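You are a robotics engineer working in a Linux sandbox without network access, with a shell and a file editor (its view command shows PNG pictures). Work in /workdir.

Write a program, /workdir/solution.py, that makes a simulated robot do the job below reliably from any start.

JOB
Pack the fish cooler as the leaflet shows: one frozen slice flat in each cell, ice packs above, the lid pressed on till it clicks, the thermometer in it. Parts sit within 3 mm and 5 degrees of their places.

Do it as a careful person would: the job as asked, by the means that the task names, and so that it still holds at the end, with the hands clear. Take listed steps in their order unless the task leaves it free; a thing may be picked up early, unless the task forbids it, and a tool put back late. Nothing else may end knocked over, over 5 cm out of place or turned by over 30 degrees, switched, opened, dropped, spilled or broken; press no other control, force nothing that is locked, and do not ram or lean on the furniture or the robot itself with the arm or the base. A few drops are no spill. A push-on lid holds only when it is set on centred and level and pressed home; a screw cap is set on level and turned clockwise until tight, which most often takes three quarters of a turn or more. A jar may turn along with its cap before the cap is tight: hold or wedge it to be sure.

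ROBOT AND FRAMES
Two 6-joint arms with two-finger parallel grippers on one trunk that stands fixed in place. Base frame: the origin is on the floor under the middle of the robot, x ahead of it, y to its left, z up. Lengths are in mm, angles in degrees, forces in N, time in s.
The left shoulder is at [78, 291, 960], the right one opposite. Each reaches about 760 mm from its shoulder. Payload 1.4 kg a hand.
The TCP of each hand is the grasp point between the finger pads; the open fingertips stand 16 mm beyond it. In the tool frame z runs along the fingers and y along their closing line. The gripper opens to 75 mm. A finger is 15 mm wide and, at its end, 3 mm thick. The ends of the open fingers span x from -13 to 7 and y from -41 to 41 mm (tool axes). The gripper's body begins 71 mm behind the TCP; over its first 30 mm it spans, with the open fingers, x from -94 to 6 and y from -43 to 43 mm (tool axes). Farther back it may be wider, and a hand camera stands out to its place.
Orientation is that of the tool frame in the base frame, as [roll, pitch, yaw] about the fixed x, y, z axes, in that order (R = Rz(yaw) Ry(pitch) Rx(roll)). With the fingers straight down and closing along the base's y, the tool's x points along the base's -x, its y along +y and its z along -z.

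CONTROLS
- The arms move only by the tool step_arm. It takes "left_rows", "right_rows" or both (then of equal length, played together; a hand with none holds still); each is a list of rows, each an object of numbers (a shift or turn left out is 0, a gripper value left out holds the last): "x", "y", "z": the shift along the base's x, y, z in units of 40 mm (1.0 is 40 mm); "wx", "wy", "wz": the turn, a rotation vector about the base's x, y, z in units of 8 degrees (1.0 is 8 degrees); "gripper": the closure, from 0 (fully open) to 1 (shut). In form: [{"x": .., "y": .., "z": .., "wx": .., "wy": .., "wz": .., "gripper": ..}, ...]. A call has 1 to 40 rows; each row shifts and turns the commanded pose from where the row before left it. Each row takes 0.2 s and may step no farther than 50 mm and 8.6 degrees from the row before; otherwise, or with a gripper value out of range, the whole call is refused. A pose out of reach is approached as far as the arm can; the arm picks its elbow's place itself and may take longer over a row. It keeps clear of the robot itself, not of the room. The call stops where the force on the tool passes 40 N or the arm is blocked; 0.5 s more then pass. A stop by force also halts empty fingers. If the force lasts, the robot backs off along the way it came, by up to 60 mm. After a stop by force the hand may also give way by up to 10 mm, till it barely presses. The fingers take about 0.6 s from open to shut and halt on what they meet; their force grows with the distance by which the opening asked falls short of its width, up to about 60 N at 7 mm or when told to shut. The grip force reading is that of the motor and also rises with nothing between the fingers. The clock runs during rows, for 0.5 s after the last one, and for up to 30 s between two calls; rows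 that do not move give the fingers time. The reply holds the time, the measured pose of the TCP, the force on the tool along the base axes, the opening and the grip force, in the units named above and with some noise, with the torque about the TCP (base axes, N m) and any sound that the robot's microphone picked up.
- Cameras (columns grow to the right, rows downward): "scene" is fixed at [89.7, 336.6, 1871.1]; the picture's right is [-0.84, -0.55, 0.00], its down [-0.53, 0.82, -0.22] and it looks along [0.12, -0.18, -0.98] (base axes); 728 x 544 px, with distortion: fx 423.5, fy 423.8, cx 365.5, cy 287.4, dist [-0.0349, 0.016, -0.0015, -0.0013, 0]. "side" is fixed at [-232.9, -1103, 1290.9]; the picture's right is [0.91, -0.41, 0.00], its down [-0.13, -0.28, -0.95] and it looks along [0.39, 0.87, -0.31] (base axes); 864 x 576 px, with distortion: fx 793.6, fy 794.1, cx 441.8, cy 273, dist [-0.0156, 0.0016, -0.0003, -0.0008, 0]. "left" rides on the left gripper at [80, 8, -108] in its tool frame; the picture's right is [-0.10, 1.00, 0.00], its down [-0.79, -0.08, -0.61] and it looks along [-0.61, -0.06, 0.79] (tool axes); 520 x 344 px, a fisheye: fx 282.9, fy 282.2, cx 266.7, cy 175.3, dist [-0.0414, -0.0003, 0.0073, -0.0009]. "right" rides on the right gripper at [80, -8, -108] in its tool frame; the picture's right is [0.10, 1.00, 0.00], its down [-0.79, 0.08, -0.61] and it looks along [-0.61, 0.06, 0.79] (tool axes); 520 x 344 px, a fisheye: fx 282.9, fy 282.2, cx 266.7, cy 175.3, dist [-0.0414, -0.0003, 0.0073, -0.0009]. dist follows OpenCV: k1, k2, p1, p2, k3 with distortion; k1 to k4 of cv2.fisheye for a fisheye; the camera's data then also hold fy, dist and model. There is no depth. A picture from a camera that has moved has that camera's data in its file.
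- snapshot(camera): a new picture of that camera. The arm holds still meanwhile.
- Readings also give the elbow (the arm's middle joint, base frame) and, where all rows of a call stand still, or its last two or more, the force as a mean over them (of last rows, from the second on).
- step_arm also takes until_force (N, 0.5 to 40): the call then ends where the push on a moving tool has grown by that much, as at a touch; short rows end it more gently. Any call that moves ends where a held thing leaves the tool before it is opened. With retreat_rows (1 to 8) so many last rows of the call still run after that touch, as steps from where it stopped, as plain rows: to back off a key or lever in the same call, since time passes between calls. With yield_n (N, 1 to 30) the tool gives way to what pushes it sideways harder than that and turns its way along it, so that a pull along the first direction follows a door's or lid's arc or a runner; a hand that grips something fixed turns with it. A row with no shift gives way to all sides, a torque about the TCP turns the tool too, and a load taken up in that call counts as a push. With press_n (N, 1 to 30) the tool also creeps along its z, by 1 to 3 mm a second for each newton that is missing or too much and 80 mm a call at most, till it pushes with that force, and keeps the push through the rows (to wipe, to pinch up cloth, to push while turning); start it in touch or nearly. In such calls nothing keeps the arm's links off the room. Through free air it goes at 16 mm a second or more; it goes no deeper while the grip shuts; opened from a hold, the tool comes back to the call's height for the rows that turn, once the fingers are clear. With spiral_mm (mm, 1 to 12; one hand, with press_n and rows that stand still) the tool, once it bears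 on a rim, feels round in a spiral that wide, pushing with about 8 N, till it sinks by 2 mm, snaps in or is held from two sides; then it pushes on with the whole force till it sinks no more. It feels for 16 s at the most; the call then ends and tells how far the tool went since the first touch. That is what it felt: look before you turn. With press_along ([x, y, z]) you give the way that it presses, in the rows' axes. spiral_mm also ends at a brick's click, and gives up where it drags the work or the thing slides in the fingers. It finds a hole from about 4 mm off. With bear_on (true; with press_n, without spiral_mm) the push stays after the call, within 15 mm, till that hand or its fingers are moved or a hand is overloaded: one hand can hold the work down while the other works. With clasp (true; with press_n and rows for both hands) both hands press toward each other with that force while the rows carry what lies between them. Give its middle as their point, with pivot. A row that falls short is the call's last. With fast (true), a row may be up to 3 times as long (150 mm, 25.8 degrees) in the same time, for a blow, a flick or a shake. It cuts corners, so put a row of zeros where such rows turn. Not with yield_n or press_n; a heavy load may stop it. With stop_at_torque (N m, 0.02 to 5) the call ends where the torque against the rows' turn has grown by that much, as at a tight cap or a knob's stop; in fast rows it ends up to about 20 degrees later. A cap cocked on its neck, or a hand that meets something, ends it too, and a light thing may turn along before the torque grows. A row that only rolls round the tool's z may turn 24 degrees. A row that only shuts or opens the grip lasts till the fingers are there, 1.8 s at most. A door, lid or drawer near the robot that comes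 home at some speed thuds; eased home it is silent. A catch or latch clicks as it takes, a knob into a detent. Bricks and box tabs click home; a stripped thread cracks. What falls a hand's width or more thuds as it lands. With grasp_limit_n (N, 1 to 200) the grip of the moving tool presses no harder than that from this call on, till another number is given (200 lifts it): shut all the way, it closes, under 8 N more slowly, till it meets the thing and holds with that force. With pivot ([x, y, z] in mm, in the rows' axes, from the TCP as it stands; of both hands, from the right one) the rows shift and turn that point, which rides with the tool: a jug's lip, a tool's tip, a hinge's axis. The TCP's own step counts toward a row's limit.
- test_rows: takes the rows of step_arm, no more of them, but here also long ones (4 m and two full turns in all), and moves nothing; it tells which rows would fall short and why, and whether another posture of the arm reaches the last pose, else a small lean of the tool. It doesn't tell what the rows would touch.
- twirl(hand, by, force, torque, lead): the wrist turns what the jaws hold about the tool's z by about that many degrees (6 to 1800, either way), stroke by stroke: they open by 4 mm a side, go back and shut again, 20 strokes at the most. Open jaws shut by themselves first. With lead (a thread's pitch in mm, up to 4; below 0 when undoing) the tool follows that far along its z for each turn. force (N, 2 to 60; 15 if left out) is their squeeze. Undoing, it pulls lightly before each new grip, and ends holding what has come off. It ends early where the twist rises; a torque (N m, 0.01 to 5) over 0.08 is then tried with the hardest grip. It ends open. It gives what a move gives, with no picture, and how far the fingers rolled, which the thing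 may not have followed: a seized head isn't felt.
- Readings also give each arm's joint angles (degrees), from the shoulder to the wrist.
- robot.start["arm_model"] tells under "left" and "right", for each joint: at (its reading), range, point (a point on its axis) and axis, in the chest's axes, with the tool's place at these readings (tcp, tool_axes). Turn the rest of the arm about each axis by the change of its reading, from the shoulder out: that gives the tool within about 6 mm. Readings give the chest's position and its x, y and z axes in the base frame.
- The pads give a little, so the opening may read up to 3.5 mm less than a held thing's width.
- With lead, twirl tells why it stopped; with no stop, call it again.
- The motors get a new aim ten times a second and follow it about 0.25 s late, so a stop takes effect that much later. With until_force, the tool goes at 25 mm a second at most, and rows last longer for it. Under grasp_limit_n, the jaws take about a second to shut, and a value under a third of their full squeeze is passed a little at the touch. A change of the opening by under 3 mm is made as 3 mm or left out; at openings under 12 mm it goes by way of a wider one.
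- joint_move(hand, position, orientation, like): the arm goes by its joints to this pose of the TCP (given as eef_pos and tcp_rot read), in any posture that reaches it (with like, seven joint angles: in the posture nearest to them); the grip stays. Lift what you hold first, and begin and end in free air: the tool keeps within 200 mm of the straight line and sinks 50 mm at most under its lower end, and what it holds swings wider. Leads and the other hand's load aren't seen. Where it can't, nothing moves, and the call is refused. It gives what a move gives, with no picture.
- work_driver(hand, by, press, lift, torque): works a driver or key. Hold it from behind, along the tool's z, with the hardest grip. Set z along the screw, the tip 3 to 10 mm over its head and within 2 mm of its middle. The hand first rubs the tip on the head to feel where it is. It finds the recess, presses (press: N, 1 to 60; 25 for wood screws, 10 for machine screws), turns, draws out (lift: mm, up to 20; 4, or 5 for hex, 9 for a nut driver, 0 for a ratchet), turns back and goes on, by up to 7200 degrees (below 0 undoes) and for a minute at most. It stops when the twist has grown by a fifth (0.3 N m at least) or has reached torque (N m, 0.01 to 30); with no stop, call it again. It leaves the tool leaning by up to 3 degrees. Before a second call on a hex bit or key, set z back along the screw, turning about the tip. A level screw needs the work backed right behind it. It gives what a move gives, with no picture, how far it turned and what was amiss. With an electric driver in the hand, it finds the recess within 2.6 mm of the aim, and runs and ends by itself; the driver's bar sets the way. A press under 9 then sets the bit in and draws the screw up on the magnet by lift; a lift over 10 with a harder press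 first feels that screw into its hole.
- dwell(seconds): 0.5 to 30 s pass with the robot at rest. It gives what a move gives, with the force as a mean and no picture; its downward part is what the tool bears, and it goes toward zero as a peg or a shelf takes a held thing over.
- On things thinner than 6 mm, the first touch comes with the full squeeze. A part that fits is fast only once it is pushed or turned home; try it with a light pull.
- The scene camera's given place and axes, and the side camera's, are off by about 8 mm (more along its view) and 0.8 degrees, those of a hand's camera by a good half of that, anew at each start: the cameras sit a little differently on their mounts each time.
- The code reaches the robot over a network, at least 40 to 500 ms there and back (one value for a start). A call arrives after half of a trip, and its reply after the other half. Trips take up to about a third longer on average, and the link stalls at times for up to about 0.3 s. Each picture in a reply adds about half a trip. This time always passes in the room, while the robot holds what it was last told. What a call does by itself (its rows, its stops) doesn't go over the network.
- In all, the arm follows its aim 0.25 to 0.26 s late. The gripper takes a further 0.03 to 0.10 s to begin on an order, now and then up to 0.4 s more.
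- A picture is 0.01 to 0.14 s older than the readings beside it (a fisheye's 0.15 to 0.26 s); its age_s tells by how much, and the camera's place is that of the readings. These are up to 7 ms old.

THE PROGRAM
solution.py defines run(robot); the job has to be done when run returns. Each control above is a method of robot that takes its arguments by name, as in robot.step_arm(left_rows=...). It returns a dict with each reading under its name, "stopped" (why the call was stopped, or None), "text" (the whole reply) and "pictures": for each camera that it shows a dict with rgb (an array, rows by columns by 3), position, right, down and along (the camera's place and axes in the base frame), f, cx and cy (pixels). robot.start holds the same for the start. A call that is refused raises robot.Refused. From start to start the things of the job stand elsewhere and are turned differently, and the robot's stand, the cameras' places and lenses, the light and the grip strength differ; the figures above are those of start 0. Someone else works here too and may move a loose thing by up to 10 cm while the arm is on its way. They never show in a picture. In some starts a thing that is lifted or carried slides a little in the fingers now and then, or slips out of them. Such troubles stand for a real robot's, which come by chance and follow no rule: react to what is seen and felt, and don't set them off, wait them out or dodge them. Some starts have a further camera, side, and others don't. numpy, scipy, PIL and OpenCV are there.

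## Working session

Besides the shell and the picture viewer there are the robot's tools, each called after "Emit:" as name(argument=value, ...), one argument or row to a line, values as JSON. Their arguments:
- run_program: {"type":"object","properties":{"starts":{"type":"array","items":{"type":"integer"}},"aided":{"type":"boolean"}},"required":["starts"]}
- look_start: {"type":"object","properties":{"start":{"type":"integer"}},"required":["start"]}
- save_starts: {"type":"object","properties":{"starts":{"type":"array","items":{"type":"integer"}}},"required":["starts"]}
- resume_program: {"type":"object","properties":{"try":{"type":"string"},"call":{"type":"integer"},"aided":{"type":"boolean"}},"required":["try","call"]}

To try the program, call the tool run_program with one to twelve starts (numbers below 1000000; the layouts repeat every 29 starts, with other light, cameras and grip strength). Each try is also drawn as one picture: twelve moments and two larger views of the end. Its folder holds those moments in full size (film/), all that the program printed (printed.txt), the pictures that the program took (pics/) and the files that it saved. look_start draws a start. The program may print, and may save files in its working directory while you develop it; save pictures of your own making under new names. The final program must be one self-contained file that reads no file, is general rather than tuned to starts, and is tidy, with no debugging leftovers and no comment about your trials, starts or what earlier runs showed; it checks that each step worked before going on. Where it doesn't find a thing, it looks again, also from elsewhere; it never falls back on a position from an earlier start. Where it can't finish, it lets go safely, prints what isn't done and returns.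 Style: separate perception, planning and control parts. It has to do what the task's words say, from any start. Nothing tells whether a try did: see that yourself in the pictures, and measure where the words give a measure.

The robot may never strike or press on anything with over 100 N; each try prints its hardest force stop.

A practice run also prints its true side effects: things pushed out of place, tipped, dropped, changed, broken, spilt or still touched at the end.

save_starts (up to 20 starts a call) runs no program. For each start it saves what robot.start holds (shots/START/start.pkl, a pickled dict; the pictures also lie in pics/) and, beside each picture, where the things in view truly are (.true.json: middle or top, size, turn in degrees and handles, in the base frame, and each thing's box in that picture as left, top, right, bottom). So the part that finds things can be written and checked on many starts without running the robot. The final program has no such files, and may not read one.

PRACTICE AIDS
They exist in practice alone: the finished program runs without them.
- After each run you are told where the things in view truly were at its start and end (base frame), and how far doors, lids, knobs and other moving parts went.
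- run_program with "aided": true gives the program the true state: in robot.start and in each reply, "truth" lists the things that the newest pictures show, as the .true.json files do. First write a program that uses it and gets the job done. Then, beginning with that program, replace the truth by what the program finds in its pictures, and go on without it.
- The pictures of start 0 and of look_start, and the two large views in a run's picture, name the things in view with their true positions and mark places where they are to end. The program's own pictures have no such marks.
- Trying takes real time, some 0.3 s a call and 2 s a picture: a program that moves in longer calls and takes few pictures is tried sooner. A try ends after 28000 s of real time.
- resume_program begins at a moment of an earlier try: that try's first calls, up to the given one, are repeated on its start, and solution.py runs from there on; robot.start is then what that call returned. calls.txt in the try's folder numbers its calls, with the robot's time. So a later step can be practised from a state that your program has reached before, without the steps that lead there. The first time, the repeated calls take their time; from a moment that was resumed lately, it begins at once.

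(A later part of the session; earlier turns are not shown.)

```bash
cd /workdir/dev && ls && wc -l src/*.py && cat src/a_head.py && cat src/b_perc.py
```

```text
__pycache__
build.sh
cal.pkl
hook.py
lib0.py
main.py
mont.py
ov.py
src
t1.py
t2.py
t3.py
t4.py
t5.py
t6.py
t7.py
u1.py
u2.py
u3.py
u4.py
u5.py
u6.py
u7.py
u8.py
u9.py
views.pkl
vis0.py
w1.py
w2.py
w3.py
w4.py
w5.py
w6.py
  105 src/a_head.py
  503 src/b_perc.py
  189 src/c_kin.py
  190 src/d_plan.py
  542 src/e_ctrl.py
 1529 total
"""Packs the fish cooler: dividers, slices, ice packs, lid and thermometer, in the leaflet's order.

Lengths are in mm and angles in degrees. Poses are 4 x 4 matrices. A part's own frame has its origin
in the middle of its underside, x along its length and z up.

Perception  finds the parts by their coloured outlines and fits their poses to the pictures.
Planning    models the arms and chooses the hand, the grasp and the way for each part.
Control     moves the arms, and checks each pick and each placing by sight and by touch.
"""
import copy
import math
from dataclasses import dataclass

import cv2
import numpy as np
from scipy.linalg import block_diag
from scipy.ndimage import map_coordinates
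from scipy.spatial.transform import Rotation

TABLE = 740.0
TRAY = 744.0
WORK_AREA = (150, 740, -460, 760)


# ======================================================================================================
# Geometry
# ======================================================================================================

def frame(rotation=None, position=(0, 0, 0)):
    pose = np.eye(4)
    if rotation is not None:
        pose[:3, :3] = rotation
    pose[:3, 3] = position
    return pose


def shift(x=0.0, y=0.0, z=0.0):
    return frame(None, (x, y, z))


def turn(axis, angle):
    i, j = {"x": (1, 2), "y": (2, 0), "z": (0, 1)}[axis]
    pose = np.eye(4)
    pose[i, i] = pose[j, j] = math.cos(math.radians(angle))
    pose[j, i] = math.sin(math.radians(angle))
    pose[i, j] = -pose[j, i]
    return pose


def level(x, y, z, yaw):
    return shift(x, y, z) @ turn("z", yaw)


def inverse(pose):
    return frame(pose[:3, :3].T, -pose[:3, :3].T @ pose[:3, 3])


def apply(pose, points):
    return np.asarray(points) @ pose[:3, :3].T + pose[:3, 3]


def twist(vector):
    """The pose for three shifts and a rotation vector."""
    return frame(cv2.Rodrigues(np.radians(np.asarray(vector[3:6], float)))[0], vector[:3])


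def untwist(pose):
    return np.r_[pose[:3, 3], Rotation.from_matrix(pose[:3, :3]).as_rotvec(degrees=True)]


def gap(start, end):
    """Shift and turn from one pose to another, along the axes that both are given in."""
    return untwist(frame(end[:3, :3] @ start[:3, :3].T, end[:3, 3] - start[:3, 3]))


def moved(pose, step):
    """The pose after a step as gap() gives it."""
    return frame(twist(step)[:3, :3] @ pose[:3, :3], pose[:3, 3] + step[:3])


def yaw_of(pose):
    return math.degrees(math.atan2(pose[1, 0], pose[0, 0]))


def lean_of(pose):
    return math.degrees(math.acos(min(1.0, pose[2, 2])))


def levelled(pose, z=None):
    return level(pose[0, 3], pose[1, 3], pose[2, 3] if z is None else z, yaw_of(pose))


def apart(one, other):
    """Distance between two poses as seen from above."""
    return float(np.hypot(*(one[:2, 3] - other[:2, 3])))


def unit(vectors):
    return vectors / np.maximum(np.linalg.norm(vectors, axis=-1, keepdims=True), 1e-9)


def norm(vector):
    return float(np.linalg.norm(vector))


# ======================================================================================================
# Perception
# ======================================================================================================

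# Weights on red, green and blue that are high inside an outline of that colour and low around it.
COLOURS = {"blue": (-1, 0, 1), "liner": (1, 0, -1), "pink": (1, -2, 1), "cyan": (-1, 1, 0),
           "yellow": (.5, .5, -1), "white": (.33, .33, .33), "dark": (-.33, -.33, -.33)}


@dataclass
class Outline:
    """Points on the edges of a shape. Of an upright side, the top or the foot bounds what is seen.

    A vital outline has to show for the shape to count as seen. Slack is how far the true edge may be off it.
    """
    colour: str
    top: np.ndarray
    foot: np.ndarray
    tangent: np.ndarray
    rounding: float = 0.0
    vital: bool = True
    slack: float = 0.0

    def normals(self):
        return np.cross(self.tangent, (0, 0, 1))

    def seen_from(self, eye):
        """The silhouette's points, and the directions that lead out of it."""
        facing = ((eye - self.top) * self.normals()).sum(1) > 0
        core = np.where(facing[:, None], self.foot, self.top)
        outward = unit(np.cross(self.tangent, eye - core))
        return core + self.rounding * outward, outward


class Seam(Outline):
    """The groove between two rounded walls; the nearer of them bounds what is seen."""

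    def seen_from(self, eye):
        side = np.sign(((eye - self.top) * self.normals()).sum(1))[:, None]
        core = self.top + self.rounding * (side * self.normals() - (0, 0, 1))
        outward = unit(np.cross(self.tangent, eye - core))
        return core - side * self.rounding * outward, outward


def prism(colour, places, normals, foot, top, rounding=0.0, **traits):
    places, normals = np.array(places, float), unit(np.array(normals, float))
    ones = np.ones(len(places))
    return Outline(colour, np.c_[places, ones * (top - rounding)], np.c_[places, ones * (foot + rounding)],
                   np.c_[-normals[:, 1], normals[:, 0], ones * 0], rounding, **traits)


def box(colour, length, width, foot, top, rounding=0.0, corner=2.0, at=0.0, step=4.0, **traits):
    half = np.array([length, width]) / 2 - rounding
    places, normals = [], []
    for axis in (0, 1):
        span = max(half[1 - axis] - corner, 0.5)
        for along in np.linspace(-span, span, max(4, int(2 * span / step))):
            for sign in (-1, 1):
                places.append(np.roll([sign * half[axis], along], axis) + (at, 0))
                normals.append(np.roll([sign, 0], axis))
    return prism(colour, places, normals, foot, top, rounding, **traits)


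def seam(colour, length, width, height, rounding):
    line = box(colour, length, width, height, height, corner=8)
    return Seam(colour, line.top, line.foot, line.tangent, rounding)


def plate(length, height):
    """A divider on edge. Its ends count at the top only, as its lower corners are cut off."""
    outline = box("yellow", length, 2.7, 0, height)
    outline.foot[abs(outline.normals()[:, 0]) > .5, 2] = height
    return outline


def oval(colour, length, width, height, count, **traits):
    angles = np.linspace(0, 2 * np.pi, count, endpoint=False)
    ring = np.c_[np.cos(angles), np.sin(angles)]
    return prism(colour, ring * (length / 2, width / 2), ring * (width, length), height, height, **traits)


def dark_flesh():
    """The two dark wedges that cross a slice."""
    corners = [np.array([(a * (y - 6) * .23, b * y), (a, -.23 * b)])
               for a in (-1, 1) for b in (-1, 1) for y in (13, 15, 17, 19, 21)]
    return prism("dark", *np.swapaxes(corners, 0, 1), 18, 18, vital=False)


def lid_outlines(height):
    """The two handles and the thermometer's hole, on a lid whose top face is at that height."""
    handles = [box("blue", 54.4, 14, height, height + 18, rounding=1, at=at, step=2.5) for at in (-56.3, 56.3)]
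    return handles + [oval("dark", 5.8, 5.8, height, 12, vital=False)]


def finger_outline(opening):
    """The fingers as the hand's camera sees them, in the tool frame."""
    heights = np.array([13, 5, -5, -15, -25, -35, -45.])
    outer = np.c_[5.8 + (16 - heights) / 130, [2.8, 4.2, 5.9, 7.8, 11.9, 16, 20.1], heights]
    heights = np.array([15, 5, -5, -15, -25, -35.])
    inner = np.c_[[-.6, -14.6, -23.4, -31.1, -39.1, -47.1], 1.9 * (16 - heights) / 50, heights]
    tip = np.array([[3.7, .5, 16], [3.7, 1.5, 16]])
    points, tangents = [], []
    for side in (1, -1):
        for chain, sense in ((outer, 1), (inner, -1), (tip, 1)):
            chain = (chain + (0, opening / 2, 0)) * (1, side, 1)
            for a, b in zip(chain, chain[1:]):
                points += [a + share * (b - a) for share in (.125, .375, .625, .875)]
                tangents += [unit(b - a) * -sense * side] * 4
    return Outline("dark", np.array(points), np.array(points), np.array(tangents))


@dataclass(eq=False)
class Kind:
    name: str
    size: tuple
    outlines: list
    count: int = 1
    rests_on: float = TRAY

    def corners(self, grow=0.0):
        x, y, z = self.size[0] / 2 + grow, self.size[1] / 2 + grow, self.size[2]
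        return np.array([(a, b, c) for c in (0, z) for a, b in ((-x, -y), (x, -y), (x, y), (-x, y))])


BASE = Kind("base", (252, 174, 62), [box("liner", 239.2, 160.8, 62, 62, corner=8)], rests_on=TABLE)
LONG = Kind("long divider", (226, 3, 24), [plate(225.5, 24)])
CROSS = Kind("cross divider", (148, 3, 42), [plate(147.7, 42)], count=2)
SLICE = Kind("slice", (62, 50, 18), [oval("pink", 60.8, 48.9, 18, 48, slack=.8), dark_flesh(),
                                     oval("white", 6.2, 6.2, 18, 16, vital=False)], count=6)
ICE = Kind("ice pack", (148, 56, 20), [box("cyan", 148.3, 56.4, 0, 20, rounding=5)], count=3)
LID = Kind("lid", (252, 174, 36), lid_outlines(18))
CLOSED = Kind("closed cooler", (252, 174, 92), lid_outlines(74), rests_on=TABLE)
THERMOMETER = Kind("thermometer", (36, 36, 28), [oval("white", 34.4, 34.4, 28, 32, slack=.5),
                                                 oval("dark", 3.5, 3.5, 28.4, 24, vital=False)], rests_on=747.0)
KINDS = (BASE, LID, LONG, CROSS, ICE, SLICE, THERMOMETER)


class View:
    """A picture with its lens and the pose that it was taken from."""

    def __init__(self, picture, pose=None):
        self.rgb = picture["rgb"].astype(np.float32)
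        self.focal = np.array([picture["f"], picture.get("fy", picture["f"])])
        self.centre = np.array([picture["cx"], picture["cy"]])
        self.dist = np.r_[picture.get("dist", []), np.zeros(5)]
        self.fisheye = picture.get("model") == "fisheye"
        self.pose = stated_pose(picture) if pose is None else pose
        self.clear = np.zeros(self.rgb.shape[:2], np.uint8)
        self.clear[3:-3, 3:-3] = 1
        self._channels = {}

    def project(self, points):
        """Pixels for points in the camera's own frame."""
        k = self.dist
        if self.fisheye:
            radius = np.hypot(points[..., 0], points[..., 1]) + 1e-9
            angle = np.minimum(np.arctan2(radius, points[..., 2]), 1.5)
            a2 = angle * angle
            bent = angle * (1 + a2 * (k[0] + a2 * (k[1] + a2 * (k[2] + a2 * k[3]))))
            return points[..., :2] * (bent / radius)[..., None] * self.focal + self.centre
        depth = np.maximum(points[..., 2], 1.0)
        x, y = np.clip(points[..., 0] / depth, -2, 2), np.clip(points[..., 1] / depth, -2, 2)
        r2 = x * x + y * y
        gain = 1 + r2 * (k[0] + r2 * (k[1] + r2 * k[4]))
        return np.stack([x * gain + 2 * k[2] * x * y + k[3] * (r2 + 2 * x * x),
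                         y * gain + k[2] * (r2 + 2 * y * y) + 2 * k[3] * x * y], -1) * self.focal + self.centre

    def pixels(self, points):
        return self.project(apply(inverse(self.pose), points))

    def cover(self, corners, margin=3):
        """Rules out what lies behind the convex body with these corners, given in the camera's frame."""
        corners = np.asarray(corners, float)
        shares = np.linspace(0, 1, 5)[:, None, None, None]
        cloud = (corners[None, :, None] * shares + corners[None, None] * (1 - shares)).reshape(-1, 3)
        hull = cv2.convexHull(np.round(self.project(cloud)).astype(np.int32))
        cv2.fillConvexPoly(self.clear, hull, 0)
        cv2.polylines(self.clear, [hull], True, 0, 2 * margin + 1)

    def cover_hand(self, mount, opening):
        finger = np.array([(6, 0, 16), (6, 3, 16), (-3, 0, 16), (7, 8, -15), (7.5, 24, -52), (-24, 0, -5),
                           (-60, 0, -50), (7.5, 0, -60), (0, 24, -70)]) + (0, opening / 2, 0)
        body = [(x, y, z) for x in (-94, 8) for y in (-55, 55) for z in (-62, -100)]
        for corners in (finger, finger * (1, -1, 1), body):
            self.cover(apply(inverse(mount), corners), 2)

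    def confined(self, points):
        """This view, with only what shows through the opening that these points go round."""
        view = copy.copy(self)
        hull = cv2.convexHull(np.round(self.pixels(points)).astype(np.int32))
        view.clear = self.clear * cv2.fillConvexPoly(np.zeros_like(self.clear), hull, 1)
        return view

    def sample(self, image, pixels, order=1):
        return map_coordinates(image, [pixels[..., 1], pixels[..., 0]], order=order, cval=0)

    def is_clear(self, pixels):
        return self.sample(self.clear, pixels, 0) > 0

    def channel(self, colour):
        if colour not in self._channels:
            self._channels[colour] = self.rgb @ np.array(COLOURS[colour], np.float32)
        return self._channels[colour]

    def likeness(self, colour):
        """How much each pixel looks like that colour, whatever the light on it."""
        logs = np.log(self.rgb + 8)
        red, blue = logs[..., 0] - logs[..., 1], logs[..., 2] - logs[..., 1]
        if colour == "white":
            return logs.min(2) / 0.8
        if colour == "pink":
            return np.clip((red + .7 * blue - .05) / .1, 0, 1) * np.clip((blue + .2) / .1, 0, 1)
        if colour == "yellow":
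            return np.clip((-blue - red - .1) / .3, 0, 1)
        if colour == "cyan":
            return np.clip((-red - .7 * blue - .08) / .15, 0, 1) * np.clip((.4 - blue) / .15, 0, 1)
        if colour == "liner":
            return -np.clip((blue - red) / .3, 0, 2)
        return np.clip((blue - red - .2) / .4, 0, 1) * np.clip((blue + .6 * red + .06) / .12, 0, 1)


def stated_pose(picture):
    axes = np.array([picture["right"], picture["down"], picture["along"]]).T
    return frame(Rotation.from_matrix(axes).as_matrix(), picture["position"])


def detect(view, kind, area, cell, floor, most=8):
    """Likely level poses of a kind of part on that floor, best first, by matching its outline in plan."""
    outlines = [outline for outline in kind.outlines if outline.vital]
    places = np.vstack([outline.top[:, :2] + outline.rounding * outline.normals()[:, :2] for outline in outlines])
    normals = np.vstack([outline.normals() for outline in outlines])
    chosen = np.random.default_rng(0).permutation(len(places))[:64]
    places, bearings = places[chosen], np.degrees(np.arctan2(normals[chosen, 1], normals[chosen, 0]))
    pad = int(np.linalg.norm(places, axis=1).max() / cell) + 2
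    x, y = np.meshgrid(np.arange(area[0] - pad * cell, area[1] + pad * cell, cell),
                       np.arange(area[2] - pad * cell, area[3] + pad * cell, cell), indexing="ij")
    likeness = view.likeness(outlines[0].colour)
    planes = []
    for height in (outlines[0].top[0, 2], outlines[0].foot[0, 2]):
        pixels = view.pixels(np.stack([x, y, np.full_like(x, floor + height)], -1))
        plan = cv2.GaussianBlur(view.sample(likeness, pixels).astype(np.float32), (0, 0), 0.9)
        slope = np.stack(np.gradient(plan), -1)
        clear = cv2.erode(view.is_clear(pixels).astype(np.uint8), np.ones((3, 3))) > 0
        planes.append((unit(slope), np.clip(np.linalg.norm(slope, axis=-1) / .07 - .25, 0, 1), clear))
    responses = []
    for bearing in np.radians(np.arange(0, 360, 10)):
        normal = np.array([math.cos(bearing), math.sin(bearing)], np.float32)
        edges = []
        for direction, strength, clear in planes:
            agreement = np.clip(direction @ -normal, 0, 1) ** 2
            edge = strength * agreement * agreement * agreement
            edges.append(np.where(clear, np.maximum(edge, .7 * cv2.dilate(edge, np.ones((3, 3)))), np.float32(.35)))
        facing = (view.pose[0, 3] - x) * normal[0] + (view.pose[1, 3] - y) * normal[1] > 0
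        responses.append(np.where(facing, edges[1], edges[0]))
    rows, columns = x.shape[0] - 2 * pad, x.shape[1] - 2 * pad
    best, best_yaw = np.zeros((rows, columns), np.float32), np.zeros((rows, columns))
    for yaw in np.arange(0, 180, 2 if kind.size[0] > 100 else 10):
        offsets = np.round(places @ turn("z", yaw)[:2, :2].T / cell).astype(int) + pad
        score = np.zeros((rows, columns), np.float32)
        for (i, j), bearing in zip(offsets, np.round((bearings + yaw) / 10).astype(int) % 36):
            score += responses[bearing][i:i + rows, j:j + columns]
        best_yaw[score > best] = yaw
        best = np.maximum(best, score)
    best /= len(places)
    found = []
    while len(found) < most and best.max() > 0.5:
        i, j = np.unravel_index(best.argmax(), best.shape)
        found.append((float(best[i, j]), level(x[i + pad, j + pad], y[i + pad, j + pad], floor, best_yaw[i, j])))
        footprint = (apply(found[-1][1], kind.corners(15)[:4])[:, :2] - (area[0], area[2])) / cell
        cv2.fillConvexPoly(best, np.round(footprint[:, ::-1]).astype(np.int32), 0)
    return found


def trace(view, outline, pose, radius):
    """Looks across an outline, posed in the camera's frame, for the picture's edges.

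    Returns the outline's points, the edge pixels, their normals, which points are in view and which found one.
    """
    points, outward = outline.seen_from(inverse(pose)[:3, 3])
    pixels = view.project(apply(pose, points))
    along = unit(view.project(apply(pose, points + outline.tangent * .2)) - pixels)
    across = np.c_[-along[:, 1], along[:, 0]]
    across *= np.sign(((view.project(apply(pose, points + outward * .2)) - pixels) * across).sum(1))[:, None]
    steps = np.arange(-math.ceil(radius) - 1.5, math.ceil(radius) + 1.6, 0.5)
    line = pixels[:, None] + steps[None, :, None] * across[:, None]
    profile = sum(view.sample(view.channel(outline.colour), line + side * along[:, None]) for side in (-1, 0, 1)) / 3
    light = view.sample(view.channel("white"), line)
    clear = view.is_clear(line)
    fall = (profile[:, :-4] - profile[:, 4:]) * (clear[:, :-4] & clear[:, 4:])
    contrast = fall / (np.maximum(light[:, :-4], light[:, 4:]) + 30)
    steps = steps[2:-2]
    peak = (fall[:, 1:-1] >= fall[:, :-2]) & (fall[:, 1:-1] > fall[:, 2:]) & (contrast[:, 1:-1] > 0.05)
    merit = peak * fall[:, 1:-1] * np.exp(-.5 * (steps[1:-1] / radius) ** 2)
    rows, at = np.arange(len(points)), merit.argmax(1) + 1
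    before, here, after = fall[rows, at - 1], fall[rows, at], fall[rows, at + 1]
    offset = steps[at] + .25 * (before - after) / np.minimum(before - 2 * here + after, -1e-6)
    middle = len(steps) // 2 + 2
    in_view = clear[:, middle - 3] & clear[:, middle + 3]
    return points, pixels + offset[:, None] * across, across, in_view, in_view & (merit.max(1) > 0)


@dataclass
class Fit:
    values: np.ndarray
    covariance: np.ndarray
    surprise: float
    matched: np.ndarray
    in_view: np.ndarray
    total: np.ndarray

    def holds(self, index=0, least_seen=0.3, least_matched=0.65):
        """Whether enough of that shape is in view, and most of what is in view lies on edges."""
        return (self.in_view[index] >= least_seen * self.total[index]
                and self.matched[index] >= least_matched * self.in_view[index])


def fit(view, shapes, poses_for, mean, covariance, radius, start=None):
    """Fits values with a Gaussian prior so that the shapes, posed by poses_for(values), lie on the edges."""
    nudge, count = 1e-3, len(mean)
    values = np.array(mean if start is None else start, float)
    prior = np.linalg.inv(covariance)
    origins = [inverse(pose) for pose in poses_for(values)]
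    rates = np.zeros((len(shapes), 6, count))
    for j in range(count):
        for i, pose in enumerate(poses_for(values + nudge * np.eye(count)[j])):
            change = origins[i] @ pose
            rates[i, :, j] = np.r_[change[:3, 3], change[2, 1], change[0, 2], change[1, 0]] / nudge
    stages = 2 + int(2 * math.log2(radius / 1.5))
    for reach in list(np.geomspace(radius, 2, stages)) + [2]:
        traces = [[trace(view, outline, pose, reach) for outline in shape]
                  for shape, pose in zip(shapes, poses_for(values))]
        for scale in (reach / 1.5, reach / 2.5, reach / 4):
            information, pull = prior.copy(), prior @ (mean - values)
            tally = np.zeros((len(shapes), 3))
            for i, pose in enumerate(poses_for(values)):
                for outline, (points, edges, across, in_view, found) in zip(shapes[i], traces[i]):
                    seen = apply(pose, points)
                    pixels = view.project(seen)
                    miss = ((edges - pixels) * across).sum(1)
                    slope = ((view.project(seen[None] + .01 * pose[:3, :3].T[:, None]) - pixels) * across).sum(2).T / .01
                    jacobian = np.c_[slope, np.cross(points, slope)] @ rates[i]
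                    per_mm = np.linalg.norm(slope, axis=1)
                    width = np.hypot(scale, outline.slack * per_mm)
                    weight = found / (1 + (miss / width) ** 2) ** 2 / (1.4 * width) ** 2
                    information += jacobian.T @ (weight[:, None] * jacobian)
                    pull += jacobian.T @ (weight * miss)
                    if outline.vital:
                        close = abs(miss) < .6 + (.4 + outline.slack) * per_mm
                        tally[i] += (found & close).sum(), in_view.sum(), len(points)
            values = values + np.linalg.solve(information, pull)
    surprise = math.sqrt((values - mean) @ prior @ (values - mean))
    return Fit(values, np.linalg.inv(information), surprise, *tally.T)


def fit_part(view, kind, guess, spread, radius):
    """The pose of one part near a guess, and the fit. The spread is along and about the part's own axes."""
    near = inverse(view.pose) @ guess
    result = fit(view, [kind.outlines], lambda values: [near @ twist(values)], np.zeros(6),
                 np.diag(np.square(spread)), radius)
    return guess @ twist(result.values), result


def refit(view, kind, guess, spread, radius, **demands):
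    """The pose of a part near a guess, or None where the picture does not bear it out."""
    pose, result = fit_part(view, kind, guess, spread, radius)
    if result.holds(**demands) and result.surprise < 7:
        return along_needle(view, pose) if kind is THERMOMETER else pose
    return None


def along_needle(view, pose):
    """The thermometer's pose, turned so that its x runs along the needle."""
    angles = np.radians(np.arange(360))
    rays = np.c_[np.cos(angles), np.sin(angles), angles * 0][:, None] * np.linspace(3, 9, 10)[:, None] + (0, 0, 28.3)
    light = view.sample(view.channel("white"), view.pixels(apply(pose, rays))).mean(1)
    return pose @ turn("z", np.argmin(sum(np.roll(light, step) for step in range(-4, 5))))


def search(view, kind, near, span, floor, least_seen=0.3):
    """The poses, nearest first, at which a hand's camera shows such a part on that floor around a place."""
    x, y = near[:2, 3]
    poses = []
    for _, pose in detect(view, kind, (x - span, x + span, y - span, y + span), 2, floor, kind.count + 2):
        spread = (4, 4, 2, .4, .4, 25 if kind is SLICE else .1 if kind is THERMOMETER else 3)
        poses.append(refit(view, kind, aligned(pose, near), spread, 7, least_seen=least_seen))
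    return sorted((pose for pose in poses if pose is not None), key=lambda pose: apart(pose, near))


def aligned(pose, like):
    """Of the two poses that a half turn makes alike, the one nearer to another."""
    return pose if pose[:3, 0] @ like[:3, 0] >= 0 else pose @ turn("z", 180)


def overlap(kind, pose, other_kind, other_pose, grow=0.0):
    """Whether the footprints of two parts meet."""
    shapes = [apply(p, k.corners(g)[:4])[:, :2].astype(np.float32)
              for k, p, g in ((kind, pose, grow), (other_kind, other_pose, 0))]
    return cv2.intersectConvexConvex(*shapes)[0] > 0


@dataclass(eq=False)
class Part:
    kind: Kind
    pose: np.ndarray

    def meets(self, other, grow=None):
        grow = -min(self.kind.size[1] / 2 - 1.5, 8) if grow is None else grow
        return overlap(self.kind, self.pose, other.kind, other.pose, grow)


def survey(views, known=(), kinds=KINDS):
    """The parts that the fixed camera's pictures show lying about, apart from those already known."""
    parts = list(known)
    for kind in kinds:
        candidates = []
        for view in views:
            for score, pose in detect(view, kind, WORK_AREA, 3, kind.rests_on, kind.count + 3):
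                pose, result = fit_part(view, kind, pose, (3, 3, 3, .2, .2, 20 if kind is SLICE else 2), 3)
                if score > (.85 if kind in (LID, CLOSED, THERMOMETER) else .6) and result.holds(least_matched=.4):
                    merit = score + .5 * result.matched[0] / result.total[0]
                    candidates.append((merit, Part(kind, levelled(pose, kind.rests_on))))
        for _, part in sorted(candidates, key=lambda candidate: -candidate[0]):
            if sum(other.kind is kind for other in parts) < kind.count and not any(map(part.meets, parts)):
                parts.append(part)
    return parts[len(known):]



def same_spot(kind, pose, other):
    """Whether two sightings must be of the same part, as two of them could not lie so."""
    return abs(pose[2, 3] - other[2, 3]) < .6 * kind.size[2] and Part(kind, pose).meets(Part(kind, other))


def locate(view, part, others, least_seen):
    """A part's pose where it was or, if it has been moved, nearby; None where it does not show."""
    kind = part.kind
    turned = 15 if kind is SLICE else .1 if kind is THERMOMETER else 2
    pose = refit(view, kind, part.pose, (4, 4, 1.5, .35, .35, turned), 8, least_seen=least_seen)
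    if pose is not None:
        return pose
    return next((pose for pose in search(view, kind, part.pose, 130, part.pose[2, 3], least_seen)
                 if not any(same_spot(kind, pose, other.pose) for other in others)), None)


def sharpen(view, part):
    """Refines a pose that was just seen, from nearer by, where less of the part may show."""
    turned = 4 if part.kind is SLICE else .1 if part.kind is THERMOMETER else .8
    pose = refit(view, part.kind, part.pose, (1.5, 1.5, .6, .2, .2, turned), 5, least_seen=.15)
    if pose is not None:
        part.pose = pose
    return pose is not None


def scour(view, kind, near):
    """The poses of such parts around a place, at whatever height they lie."""
    return [pose for floor in (kind.rests_on, 760, 776, 792, 806) for pose in search(view, kind, near, 150, floor, .5)]


def held_pose(view, kind, tool, guess):
    """How a part sits in the fingers, given the tool's pose in the camera's frame; None where it does not show."""
    loose = 2 if kind is SLICE else .1 if kind is THERMOMETER else .6
    upright = frame(guess[:3, :3] @ turn("z", yaw_of(inverse(guess)))[:3, :3])

    def slid(values):
        return upright @ twist(values) @ upright.T @ guess

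    for spread, radius in (((1.5, .4, 1.2, .5, 1.5, loose), 6), ((5, 1, 5, 1, 6, 3 * loose), 22)):
        result = fit(view, [kind.outlines], lambda values: [tool @ slid(values)], np.zeros(6),
                     np.diag(np.square(spread)), radius)
        if result.holds(least_seen=.15) and result.surprise < 6:
            return slid(result.values)
    return None


def seat_offset(view, kind, base, seat, guess):
    """A part's pose in the frame of its seat in the cooler; None where it does not show there."""
    if base.kind is BASE:
        view = view.confined(apply(base.pose, [(x, y, 62) for x in (-114, 114) for y in (-75, 75)]))
    turned = 6 if kind is SLICE else .1 if kind is THERMOMETER else 1.5
    start = base.pose @ seat @ guess
    pose = refit(view, kind, start, (2, 2, 2, 1, 1, turned), 8, least_seen=.4)
    if pose is None:
        pose = next(iter(search(view, kind, start, 16, start[2, 3], .4)), None)
    if pose is None:
        return None
    offset = inverse(base.pose @ seat) @ pose
    if lies_flat(offset):
        flat = refit(view, kind, base.pose @ seat @ levelled(offset, 0), (1.5, 1.5, .3, .2, .2, turned), 4, least_seen=.4)
        offset = offset if flat is None else inverse(base.pose @ seat) @ flat
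    return offset


def lies_flat(offset):
    return abs(offset[2, 3]) < 4 and lean_of(offset) < 4


def misfit(kind, offset):
    """How far a part is off its seat, as a share of what is let pass."""
    turned = 0 if kind is THERMOMETER else abs(yaw_of(offset))
    allowed = 1.9 if kind in (SLICE, ICE) else 2.8
    return max(norm(offset[:2, 3]) / allowed, turned / 3.5) if lies_flat(offset) else math.inf
```

```bash
cd /workdir/dev && cat src/c_kin.py src/d_plan.py
```

```text
# ======================================================================================================
# Planning
# ======================================================================================================

SIDES = {"left": 1, "right": -1}
DOWN = turn("y", 180)
UPPER_ARM, FOREARM, WRIST, HAND, TCP_OFFSET = 264.0, 252.2, 73.8, 166.6, 44.0
# Azimuth, shoulder, elbow bend, wrist pitch, wrist lean and roll, a little inside their stops.
JOINT_RANGE = np.array([(-140, 140), (-80, 110), (14, 156), (-70, 98), (-80, 80), (-113, 113)])


def forward(hand, q):
    return (shift(60, 300 * SIDES[hand], 960) @ turn("z", q[0]) @ shift(20) @ turn("y", q[1]) @ shift(z=UPPER_ARM)
            @ turn("y", q[2]) @ shift(z=FOREARM) @ turn("y", q[3]) @ shift(z=WRIST)
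            @ turn("x", q[4]) @ turn("z", q[5]) @ shift(TCP_OFFSET, 0, HAND))


def joints_for(hand, tool):
    """Joint angles for a tool pose; beyond the arm's reach the elbow comes out straight."""
    x, y, z = tool[:3, 3] - TCP_OFFSET * tool[:3, 0] - HAND * tool[:3, 2] - (60, 300 * SIDES[hand], 960)
    azimuth = math.atan2(y, x)
    axes = turn("z", -math.degrees(azimuth)) @ tool
    pitch = math.atan2(axes[0, 2], axes[2, 2]) % (2 * math.pi)
    out, up = math.hypot(x, y) - 20 - WRIST * math.sin(pitch), z - WRIST * math.cos(pitch)
    bend = math.acos(max(-1, min(1, (out ** 2 + up ** 2 - UPPER_ARM ** 2 - FOREARM ** 2) / (2 * UPPER_ARM * FOREARM))))
    shoulder = math.atan2(out, up) - math.atan2(FOREARM * math.sin(bend), UPPER_ARM + FOREARM * math.cos(bend))
    return np.degrees([azimuth, shoulder, bend, pitch - shoulder - bend,
                       -math.asin(max(-1, min(1, axes[1, 2]))), math.atan2(axes[1, 0], axes[1, 1])])


def weight_torques(q):
    """Torques (N m) that the arm's own weight puts on shoulder, elbow and wrist."""
    upper, fore, wrist = np.sin(np.radians(np.cumsum(q[1:4])))
    at_wrist = wrist * (1.1 * WRIST + .7 * .3 * HAND)
    at_elbow = at_wrist + fore * FOREARM * 2.0
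    return np.array([at_elbow + upper * UPPER_ARM * 3.15, at_elbow, at_wrist]) * 9.8e-3


class ArmModel:
    """Where a hand and its camera truly are, given the readings.

    Its values: six joint offsets, three joints' sag per N m, the camera's seat, and the hand's shift at a
    place in the middle of the arm's range.
    """
    SPREAD = np.array([1.5, 2.5, 2.5, 3, 2, 3.5, .08, .08, .15, 4, 4, 4, .45, .45, .45, 14, 14, 4])

    def __init__(self, hand, stated_mount):
        self.hand = hand
        self.stated_mount = stated_mount
        self._middle = shift(420, 300 * SIDES[hand], 800) @ DOWN
        self.values = np.r_[np.zeros(6), .14, .15, .3, np.zeros(9)]
        self.offset = self._offset(self.values)

    def mount(self, values=None):
        return self.stated_mount @ twist((self.values if values is None else values)[9:15])

    @staticmethod
    def _deflection(q, values):
        return values[:6] + np.r_[0, values[6:9] * weight_torques(q), 0, 0]

    def _deflected(self, reading, values):
        q = joints_for(self.hand, reading)
        return forward(self.hand, q + self._deflection(q, values))

    def _offset(self, values):
        return values[15:18] + self._middle[:3, 3] - self._deflected(self._middle, values)[:3, 3]

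    def adopt(self, values):
        self.values, self.offset = values, self._offset(values)

    def true_pose(self, reading, values=None):
        if values is None:
            return shift(*self.offset) @ self._deflected(reading, self.values)
        return shift(*self._offset(values)) @ self._deflected(reading, values)

    def _joints(self, tool):
        true = joints_for(self.hand, shift(*-self.offset) @ tool)
        first = true - self._deflection(true, self.values)
        return true, true - self._deflection(first, self.values)

    def reading_for(self, tool):
        return forward(self.hand, self._joints(tool)[1])

    def leeway(self, tool):
        """Degrees left to the nearest joint stop at this pose; below zero where it cannot be had."""
        true, read = self._joints(tool)
        leeway = min((read - JOINT_RANGE[:, 0]).min(), (JOINT_RANGE[:, 1] - read).min(), true[2] - JOINT_RANGE[2, 0])
        return leeway if leeway < 0 or clears_trunk(forward(self.hand, read)) else -1.0


def clears_trunk(tool):
    """Whether fingers, gripper and camera keep off the platform that the arms stand on."""
    balls = np.array([(80, 0, -108, 28), (0, 40, 10, 10), (0, -40, 10, 10), (0, 52, -60, 14), (0, -52, -60, 14),
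                      (-85, 40, -80, 14), (-85, -40, -80, 14)], float)
    x, y, z = apply(tool, balls[:, :3]).T
    return bool(np.all((x - balls[:, 3] > 166) | (z - balls[:, 3] > 848) | (abs(y) - balls[:, 3] > 436)))


class Calibration:
    """Refines an arm's model, and the places of some landmarks, picture by picture."""
    JITTER = np.array([.5, .5, .5, .15, .15, .15])

    def __init__(self, model, landmarks):
        self.model, self.landmarks = model, landmarks
        self.size = len(model.values)
        self.values = np.r_[model.values, np.zeros(3 * len(landmarks))]
        spreads = [(2.5, 2.5, 12 if part.kind is SLICE else 2) for part in landmarks]
        self.covariance = np.diag(np.r_[model.SPREAD, np.ravel(spreads)] ** 2)
        self.pictures = 0

    def landmark(self, index, values=None):
        x, y, yaw = (self.values if values is None else values)[self.size + 3 * index:][:3]
        return self.landmarks[index].pose @ level(x, y, 0, yaw)

    def _fit(self, view, shapes, poses_for, radius, tries, shifts=()):
        mean, covariance = np.r_[self.values, np.zeros(6)], block_diag(self.covariance, np.diag(self.JITTER ** 2))
        starts = [mean] + list(np.random.default_rng(0).multivariate_normal(mean, covariance, tries - 1))
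        starts += [mean + np.r_[np.zeros(15), by, np.zeros(len(mean) - 17)] for by in shifts]
        fits = [fit(view, shapes, poses_for, mean, covariance, radius, start) for start in starts]
        return max(fits, key=lambda result: result.matched.sum())

    def _likely_shifts(self, view, target):
        """Shifts of the hand that would put one of the parts that the picture shows on the target."""
        x, y = target.pose[:2, 3]
        found = detect(view, target.kind, (x - 75, x + 75, y - 75, y + 75), 3, target.pose[2, 3], 3)
        return [(x, y) - pose[:2, 3] for _, pose in found]

    def _keep(self, result):
        self.values, self.covariance = result.values[:-6], result.covariance[:-6, :-6]
        self.model.adopt(self.values[:self.size])

    def add_fingers(self, picture, opening):
        def poses_for(values):
            return [inverse(self.model.mount(values)) @ twist(values[-6:])]
        result = self._fit(View(picture), [[finger_outline(opening)]], poses_for, 12, 4)
        if result.holds(least_matched=.5) and result.surprise < 6:
            self._keep(result)

    def add(self, picture, opening, target):
        """Takes in a picture that the hand took of one of the landmarks; tells whether it could be used."""
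        self.add_fingers(picture, opening)
        reading = stated_pose(picture) @ inverse(self.model.stated_mount)

        def camera(values):
            return self.model.true_pose(reading, values) @ twist(values[-6:]) @ self.model.mount(values)

        view = View(picture, camera(np.r_[self.values, np.zeros(6)]))
        view.cover_hand(self.model.mount(), opening)
        chosen = [i for i, part in enumerate(self.landmarks)
                  if view.is_clear(view.pixels(apply(self.landmark(i), part.kind.outlines[0].top))).mean() > .3]
        shifts = self._likely_shifts(view, target) if self.pictures == 0 else ()
        for final in (False, True):
            if not chosen:
                return False

            def poses_for(values):
                seen_from = inverse(camera(values))
                return [seen_from @ self.landmark(i, values) for i in chosen]

            shapes = [self.landmarks[i].kind.outlines for i in chosen]
            result = self._fit(view, shapes, poses_for, 14, (16, 6, 6, 3)[min(self.pictures, 3)], shifts)
            sound = [i for n, i in enumerate(chosen) if result.holds(n, .25)]
            if final or sound == chosen:
                break
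            chosen = sound
        if sound != chosen or result.matched.sum() < 70 or result.surprise > 9:
            return False
        self._keep(result)
        self.pictures += 1
        return True


def calibration_tour(hand, landmarks):
    """Landmarks to look at, each with a turn of the tool, such that every joint's deviation shows."""
    shoulder = shift(60, 300 * SIDES[hand])
    base, lid, ice, slices = (sorted((part for part in landmarks if part.kind is kind),
                                     key=lambda part: apart(part.pose, shoulder)) for kind in (BASE, LID, ICE, SLICE))
    if hand == "left":
        tour = [(base, 0, 12), (base, 10, 32), (base, -60, 5), (base, 40, 0), (slices, 30, 15), (slices, 0, 30),
                (lid, -20, 15), (lid, 70, 0), (base, 95, 5), (base, 0, 5)]
    else:
        tour = [(ice[1:], 0, 15), (ice, 0, 32), (ice, 60, 5), (slices[1:], -60, 5), (slices[2:], 0, 0),
                (slices[::-1], -30, 20), (base, -40, 25), (base, 0, 30)]
    for targets, roll, tilt in tour:
        for target in targets[:1]:
            x, y = target.pose[:2, 3] - shoulder[:2, 3]
            yield target, tool_at(*target.pose[:2, 3], 860, math.degrees(math.atan2(y, x)) + roll, tilt)


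@dataclass(eq=False)
class Step:
    """A step of the leaflet: where parts of one kind belong in the base's frame, and how they are set there."""
    kind: Kind
    seats: list
    stations: tuple     # heights over the seat at which the hand looks and corrects its aim
    drop: float         # height over the seat at which the part is let go; below zero it is borne down
    push: float         # how far past the seat the soft arm is sent to press the part home
    spread: float       # how far the fingers open to let go


FLOOR, LEDGE, RIM = 12.0, 36.0, 62.0
BAYS = (-76.7, 0.0, 76.7)
STEPS = (Step(LONG, [shift(z=FLOOR)], (56, 32), -1.5, 25, 11),
         Step(CROSS, [level(x, 0, FLOOR, 90) for x in (-38.5, 38.5)], (55,), -1.5, 25, 11),
         Step(SLICE, [level(x, y, FLOOR, 90) for x in BAYS for y in (-37.6, 37.6)], (55, 7), 2.5, 0, 4.5),
         Step(ICE, [level(x, 0, LEDGE, 90) for x in BAYS], (32, 6), 0, 0, 5),
         Step(LID, [shift(z=56)], (14,), -1.5, 16, 15),
         Step(THERMOMETER, [level(0, 0, 58, 34)], (24,), -1.5, 30, 7))
TRAVEL_HEIGHT = 885.0


@dataclass(eq=False)
class Grasp:
    """A way to hold a part: the tool's pose in the part's frame, and what the fingers meet there."""
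    tool: np.ndarray
    tilt: float
    width: float
    opening: float
    force: float
    cost: float
    fits_cooler: bool


def tool_at(x, y, tip_height, yaw, tilt):
    """The tool pose with the fingertips at a point; tilted fingers point away from the camera's side."""
    return level(x, y, tip_height, yaw) @ turn("y", -tilt) @ DOWN @ shift(-1.5, 0, -16)


def grasp_family(tips, yaws, tilts, best_tilt, width, opening, force, cost=0.0, fits_cooler=True):
    return [Grasp(turn("z", flip) @ tool_at(*tips, yaw, tilt), tilt, width, opening, force,
                  cost + abs(tilt - best_tilt) / 8, fits_cooler) for flip in (0, 180) for yaw in yaws for tilt in tilts]


GRASPS = {
    BASE: grasp_family((0, 81, 47), (0, 180), (0, 15), 0, 12, 34, 45)
    + grasp_family((120, 0, 47), (90, -90), (0, 15), 0, 12, 34, 45),
    LONG: grasp_family((-56, 0, 9), (0,), (0, 8, 16), 0, 3, 22, 35),
    CROSS: grasp_family((-18, 0, 27), (0,), (0, 8, 16, 24), 4, 3, 22, 35),
    SLICE: grasp_family((0, 0, 11), (0,), (-8, 0, 4, 10, 15, 20, 24, 28), 12, 50, 66, 20)
    + grasp_family((0, 0, 7), (0,), (36,), 12, 50, 66, 20, 2, False)
    + grasp_family((0, 0, 7), (90,), (-8, 0, 12, 24), 12, 62, 75, 20, 5, False),
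    ICE: grasp_family((-3, 0, 7.5), (0,), (0, 8, 15, 22, 30, 38), 16, 56, 72, 30)
    + grasp_family((-30, 0, 5), (0,), (30, 38, 46), 16, 56, 72, 50, 3, False),
    LID: grasp_family((56.3, 0, 21.5), (90, -90), (0, 8, 15, 22, 30, 36), 10, 54, 72, 45),
    THERMOMETER: grasp_family((0, 0, 19), range(-34, 146, 30), (0, 8, 16, 24), 6, 36, 52, 25),
}


def suits_seat(kind, grasp, seat):
    """Whether the fingers' slanted backs and fronts keep off the cooler's rim at that seat."""
    backs_to_wall = kind is SLICE and (seat @ grasp.tool)[1, 0] * seat[1, 3] < 0
    return grasp.fits_cooler and (grasp.tilt >= 10 or not backs_to_wall)


def strain(model, tool):
    """A cost for working at this pose and above it; infinite where the arm cannot."""
    leeway = model.leeway(tool)
    for rise in (35, TRAVEL_HEIGHT - tool[2, 3]) if leeway > 2 else ():
        leeway = min(leeway, model.leeway(shift(z=rise) @ tool) + 2)
    return max(0.0, 14 - leeway) / 4 if leeway > 2 else math.inf


def finger_room(part, grasp, others):
    """Whether the open fingers come down beside the part without meeting a neighbour."""
    tips = part.pose @ grasp.tool @ shift(z=16)
    sweep = Kind("fingers", (24, grasp.opening + 12, 0), [])
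    return not any(overlap(sweep, levelled(tips), other.kind, other.pose) for other in others if other is not part)


@dataclass
class Move:
    """One hand takes one part to a goal: in the base's frame if it is a seat's, else on the table."""
    cost: float
    hand: str
    part: Part
    grasp: Grasp
    goal: np.ndarray
    seat: int = None


def picks_for(models, part, others):
    """Cost, hand and grasp of each way to take a part, the easiest first."""
    picks = [(grasp.cost + strain(model, part.pose @ grasp.tool), hand, grasp)
             for grasp in GRASPS[part.kind] for hand, model in models.items()]
    return sorted(((cost + (0 if finger_room(part, grasp, others) else 6), hand, grasp)
                   for cost, hand, grasp in picks if cost < math.inf), key=lambda pick: pick[0])


def placings_for(models, kind, base, seats):
    """Cost, goal and seat of each way to set a part in the cooler, by hand and grasp."""
    placings = {}
    for index, seat in seats.items():
        for goal in (seat, seat @ turn("z", 180)):
            for grasp in GRASPS[kind]:
                for hand, model in models.items():
                    cost = strain(model, base @ goal @ grasp.tool) if suits_seat(kind, grasp, goal) else math.inf
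                    if cost < math.inf:
                        placings.setdefault((hand, grasp), []).append((cost, goal, index))
    return placings


def direct_moves(models, part, others, placings):
    return [Move(cost + more, hand, part, grasp, goal, seat) for cost, hand, grasp in picks_for(models, part, others)
            for more, goal, seat in placings.get((hand, grasp), ())]


def free_places(part, others, ground):
    """Level poses for a part within the ground's outline, with room for the fingers on both sides."""
    roomy = Kind("room", (part.kind.size[0] + 8, part.kind.size[1] + 40, 0), [])
    for x in np.arange(ground[:, 0].min() + 20, ground[:, 0].max(), 16):
        for y in np.arange(ground[:, 1].min() + 20, ground[:, 1].max(), 16):
            for yaw in range(0, 180, 20):
                pose = level(x, y, TRAY, yaw)
                inside = all(cv2.pointPolygonTest(ground, (float(a), float(b)), True) > -4
                             for a, b, _ in apply(pose, part.kind.corners()[:4]))
                if inside and not any(overlap(roomy, pose, other.kind, other.pose) for other in others
                                      if other is not part):
                    yield pose


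def relay_move(models, part, others, placings, ground):
    """The best move of a part to a place on its tray from which a hand can take it to a seat."""
    best, least = None, math.inf
    picks = picks_for(models, part, others)
    for pose in sorted(free_places(part, others, ground), key=lambda pose: apart(pose, part.pose)) if picks else ():
        if picks[0][0] + apart(pose, part.pose) / 200 > least:
            break
        onward = min(grasp.cost + strain(models[hand], pose @ grasp.tool) + min(way[0] for way in ways)
                     for (hand, grasp), ways in placings.items())
        for cost, hand, grasp in picks:
            for goal in (pose, pose @ turn("z", 180)):
                total = cost + onward + apart(goal, part.pose) / 200 + abs(yaw_of(inverse(part.pose) @ goal)) / 120
                if total < least:
                    total += strain(models[hand], goal @ grasp.tool)
                    if total < least:
                        best, least = Move(total, hand, part, grasp, goal), total
    return best


def next_move(models, choice, others, placings, ground):
    """The best move of one of some parts to a seat, hard seats first; failing that, a relay on the way there."""
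    moves = [move for part in choice for move in direct_moves(models, part, others, placings)]
    if moves:
        served = {move.seat: {other.part for other in moves if other.seat == move.seat} for move in moves}
        return min(moves, key=lambda move: move.cost + 2 * len(served[move.seat]))
    for part in sorted(choice, key=lambda part: -part.pose[1, 3]):
        move = relay_move(models, part, others, placings, ground) if placings and part.kind in (SLICE, ICE) else None
        if move is not None:
            return move
    return None


def base_cost(model, base):
    """How hard the hardest seat is for that arm to serve, with the cooler standing there."""
    worst = 0.0
    for step in STEPS:
        for seat in step.seats:
            ways = placings_for({model.hand: model}, step.kind, base, {0: seat})
            worst = max(worst, min((grasp.cost + way[0] for (_, grasp), goals in ways.items() for way in goals),
                                   default=math.inf))
    return worst


def cooler_move(model, base, others):
    """The shortest slide of the cooler to where the arm serves its seats with ease; None if it stands well."""
    best, least = None, base_cost(model, base.pose)
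    for distance in range(20, 141, 20):
        goal = shift(-distance if base.pose[0, 3] > 420 else distance) @ base.pose
        if least <= 2.6 or any(overlap(BASE, goal, other.kind, other.pose, -3) for other in others):
            break
        grips = [(grasp.cost + strain(model, base.pose @ grasp.tool) + strain(model, goal @ grasp.tool)
                  + abs((goal @ grasp.tool)[1, 3] - goal[1, 3]) / 20, grasp) for grasp in GRASPS[BASE]]
        cost, grasp = min(grips, key=lambda grip: grip[0])
        there = base_cost(model, goal)
        if cost < math.inf and there < least - .3:
            best, least = Move(cost, model.hand, base, grasp, goal), there
    return best
```

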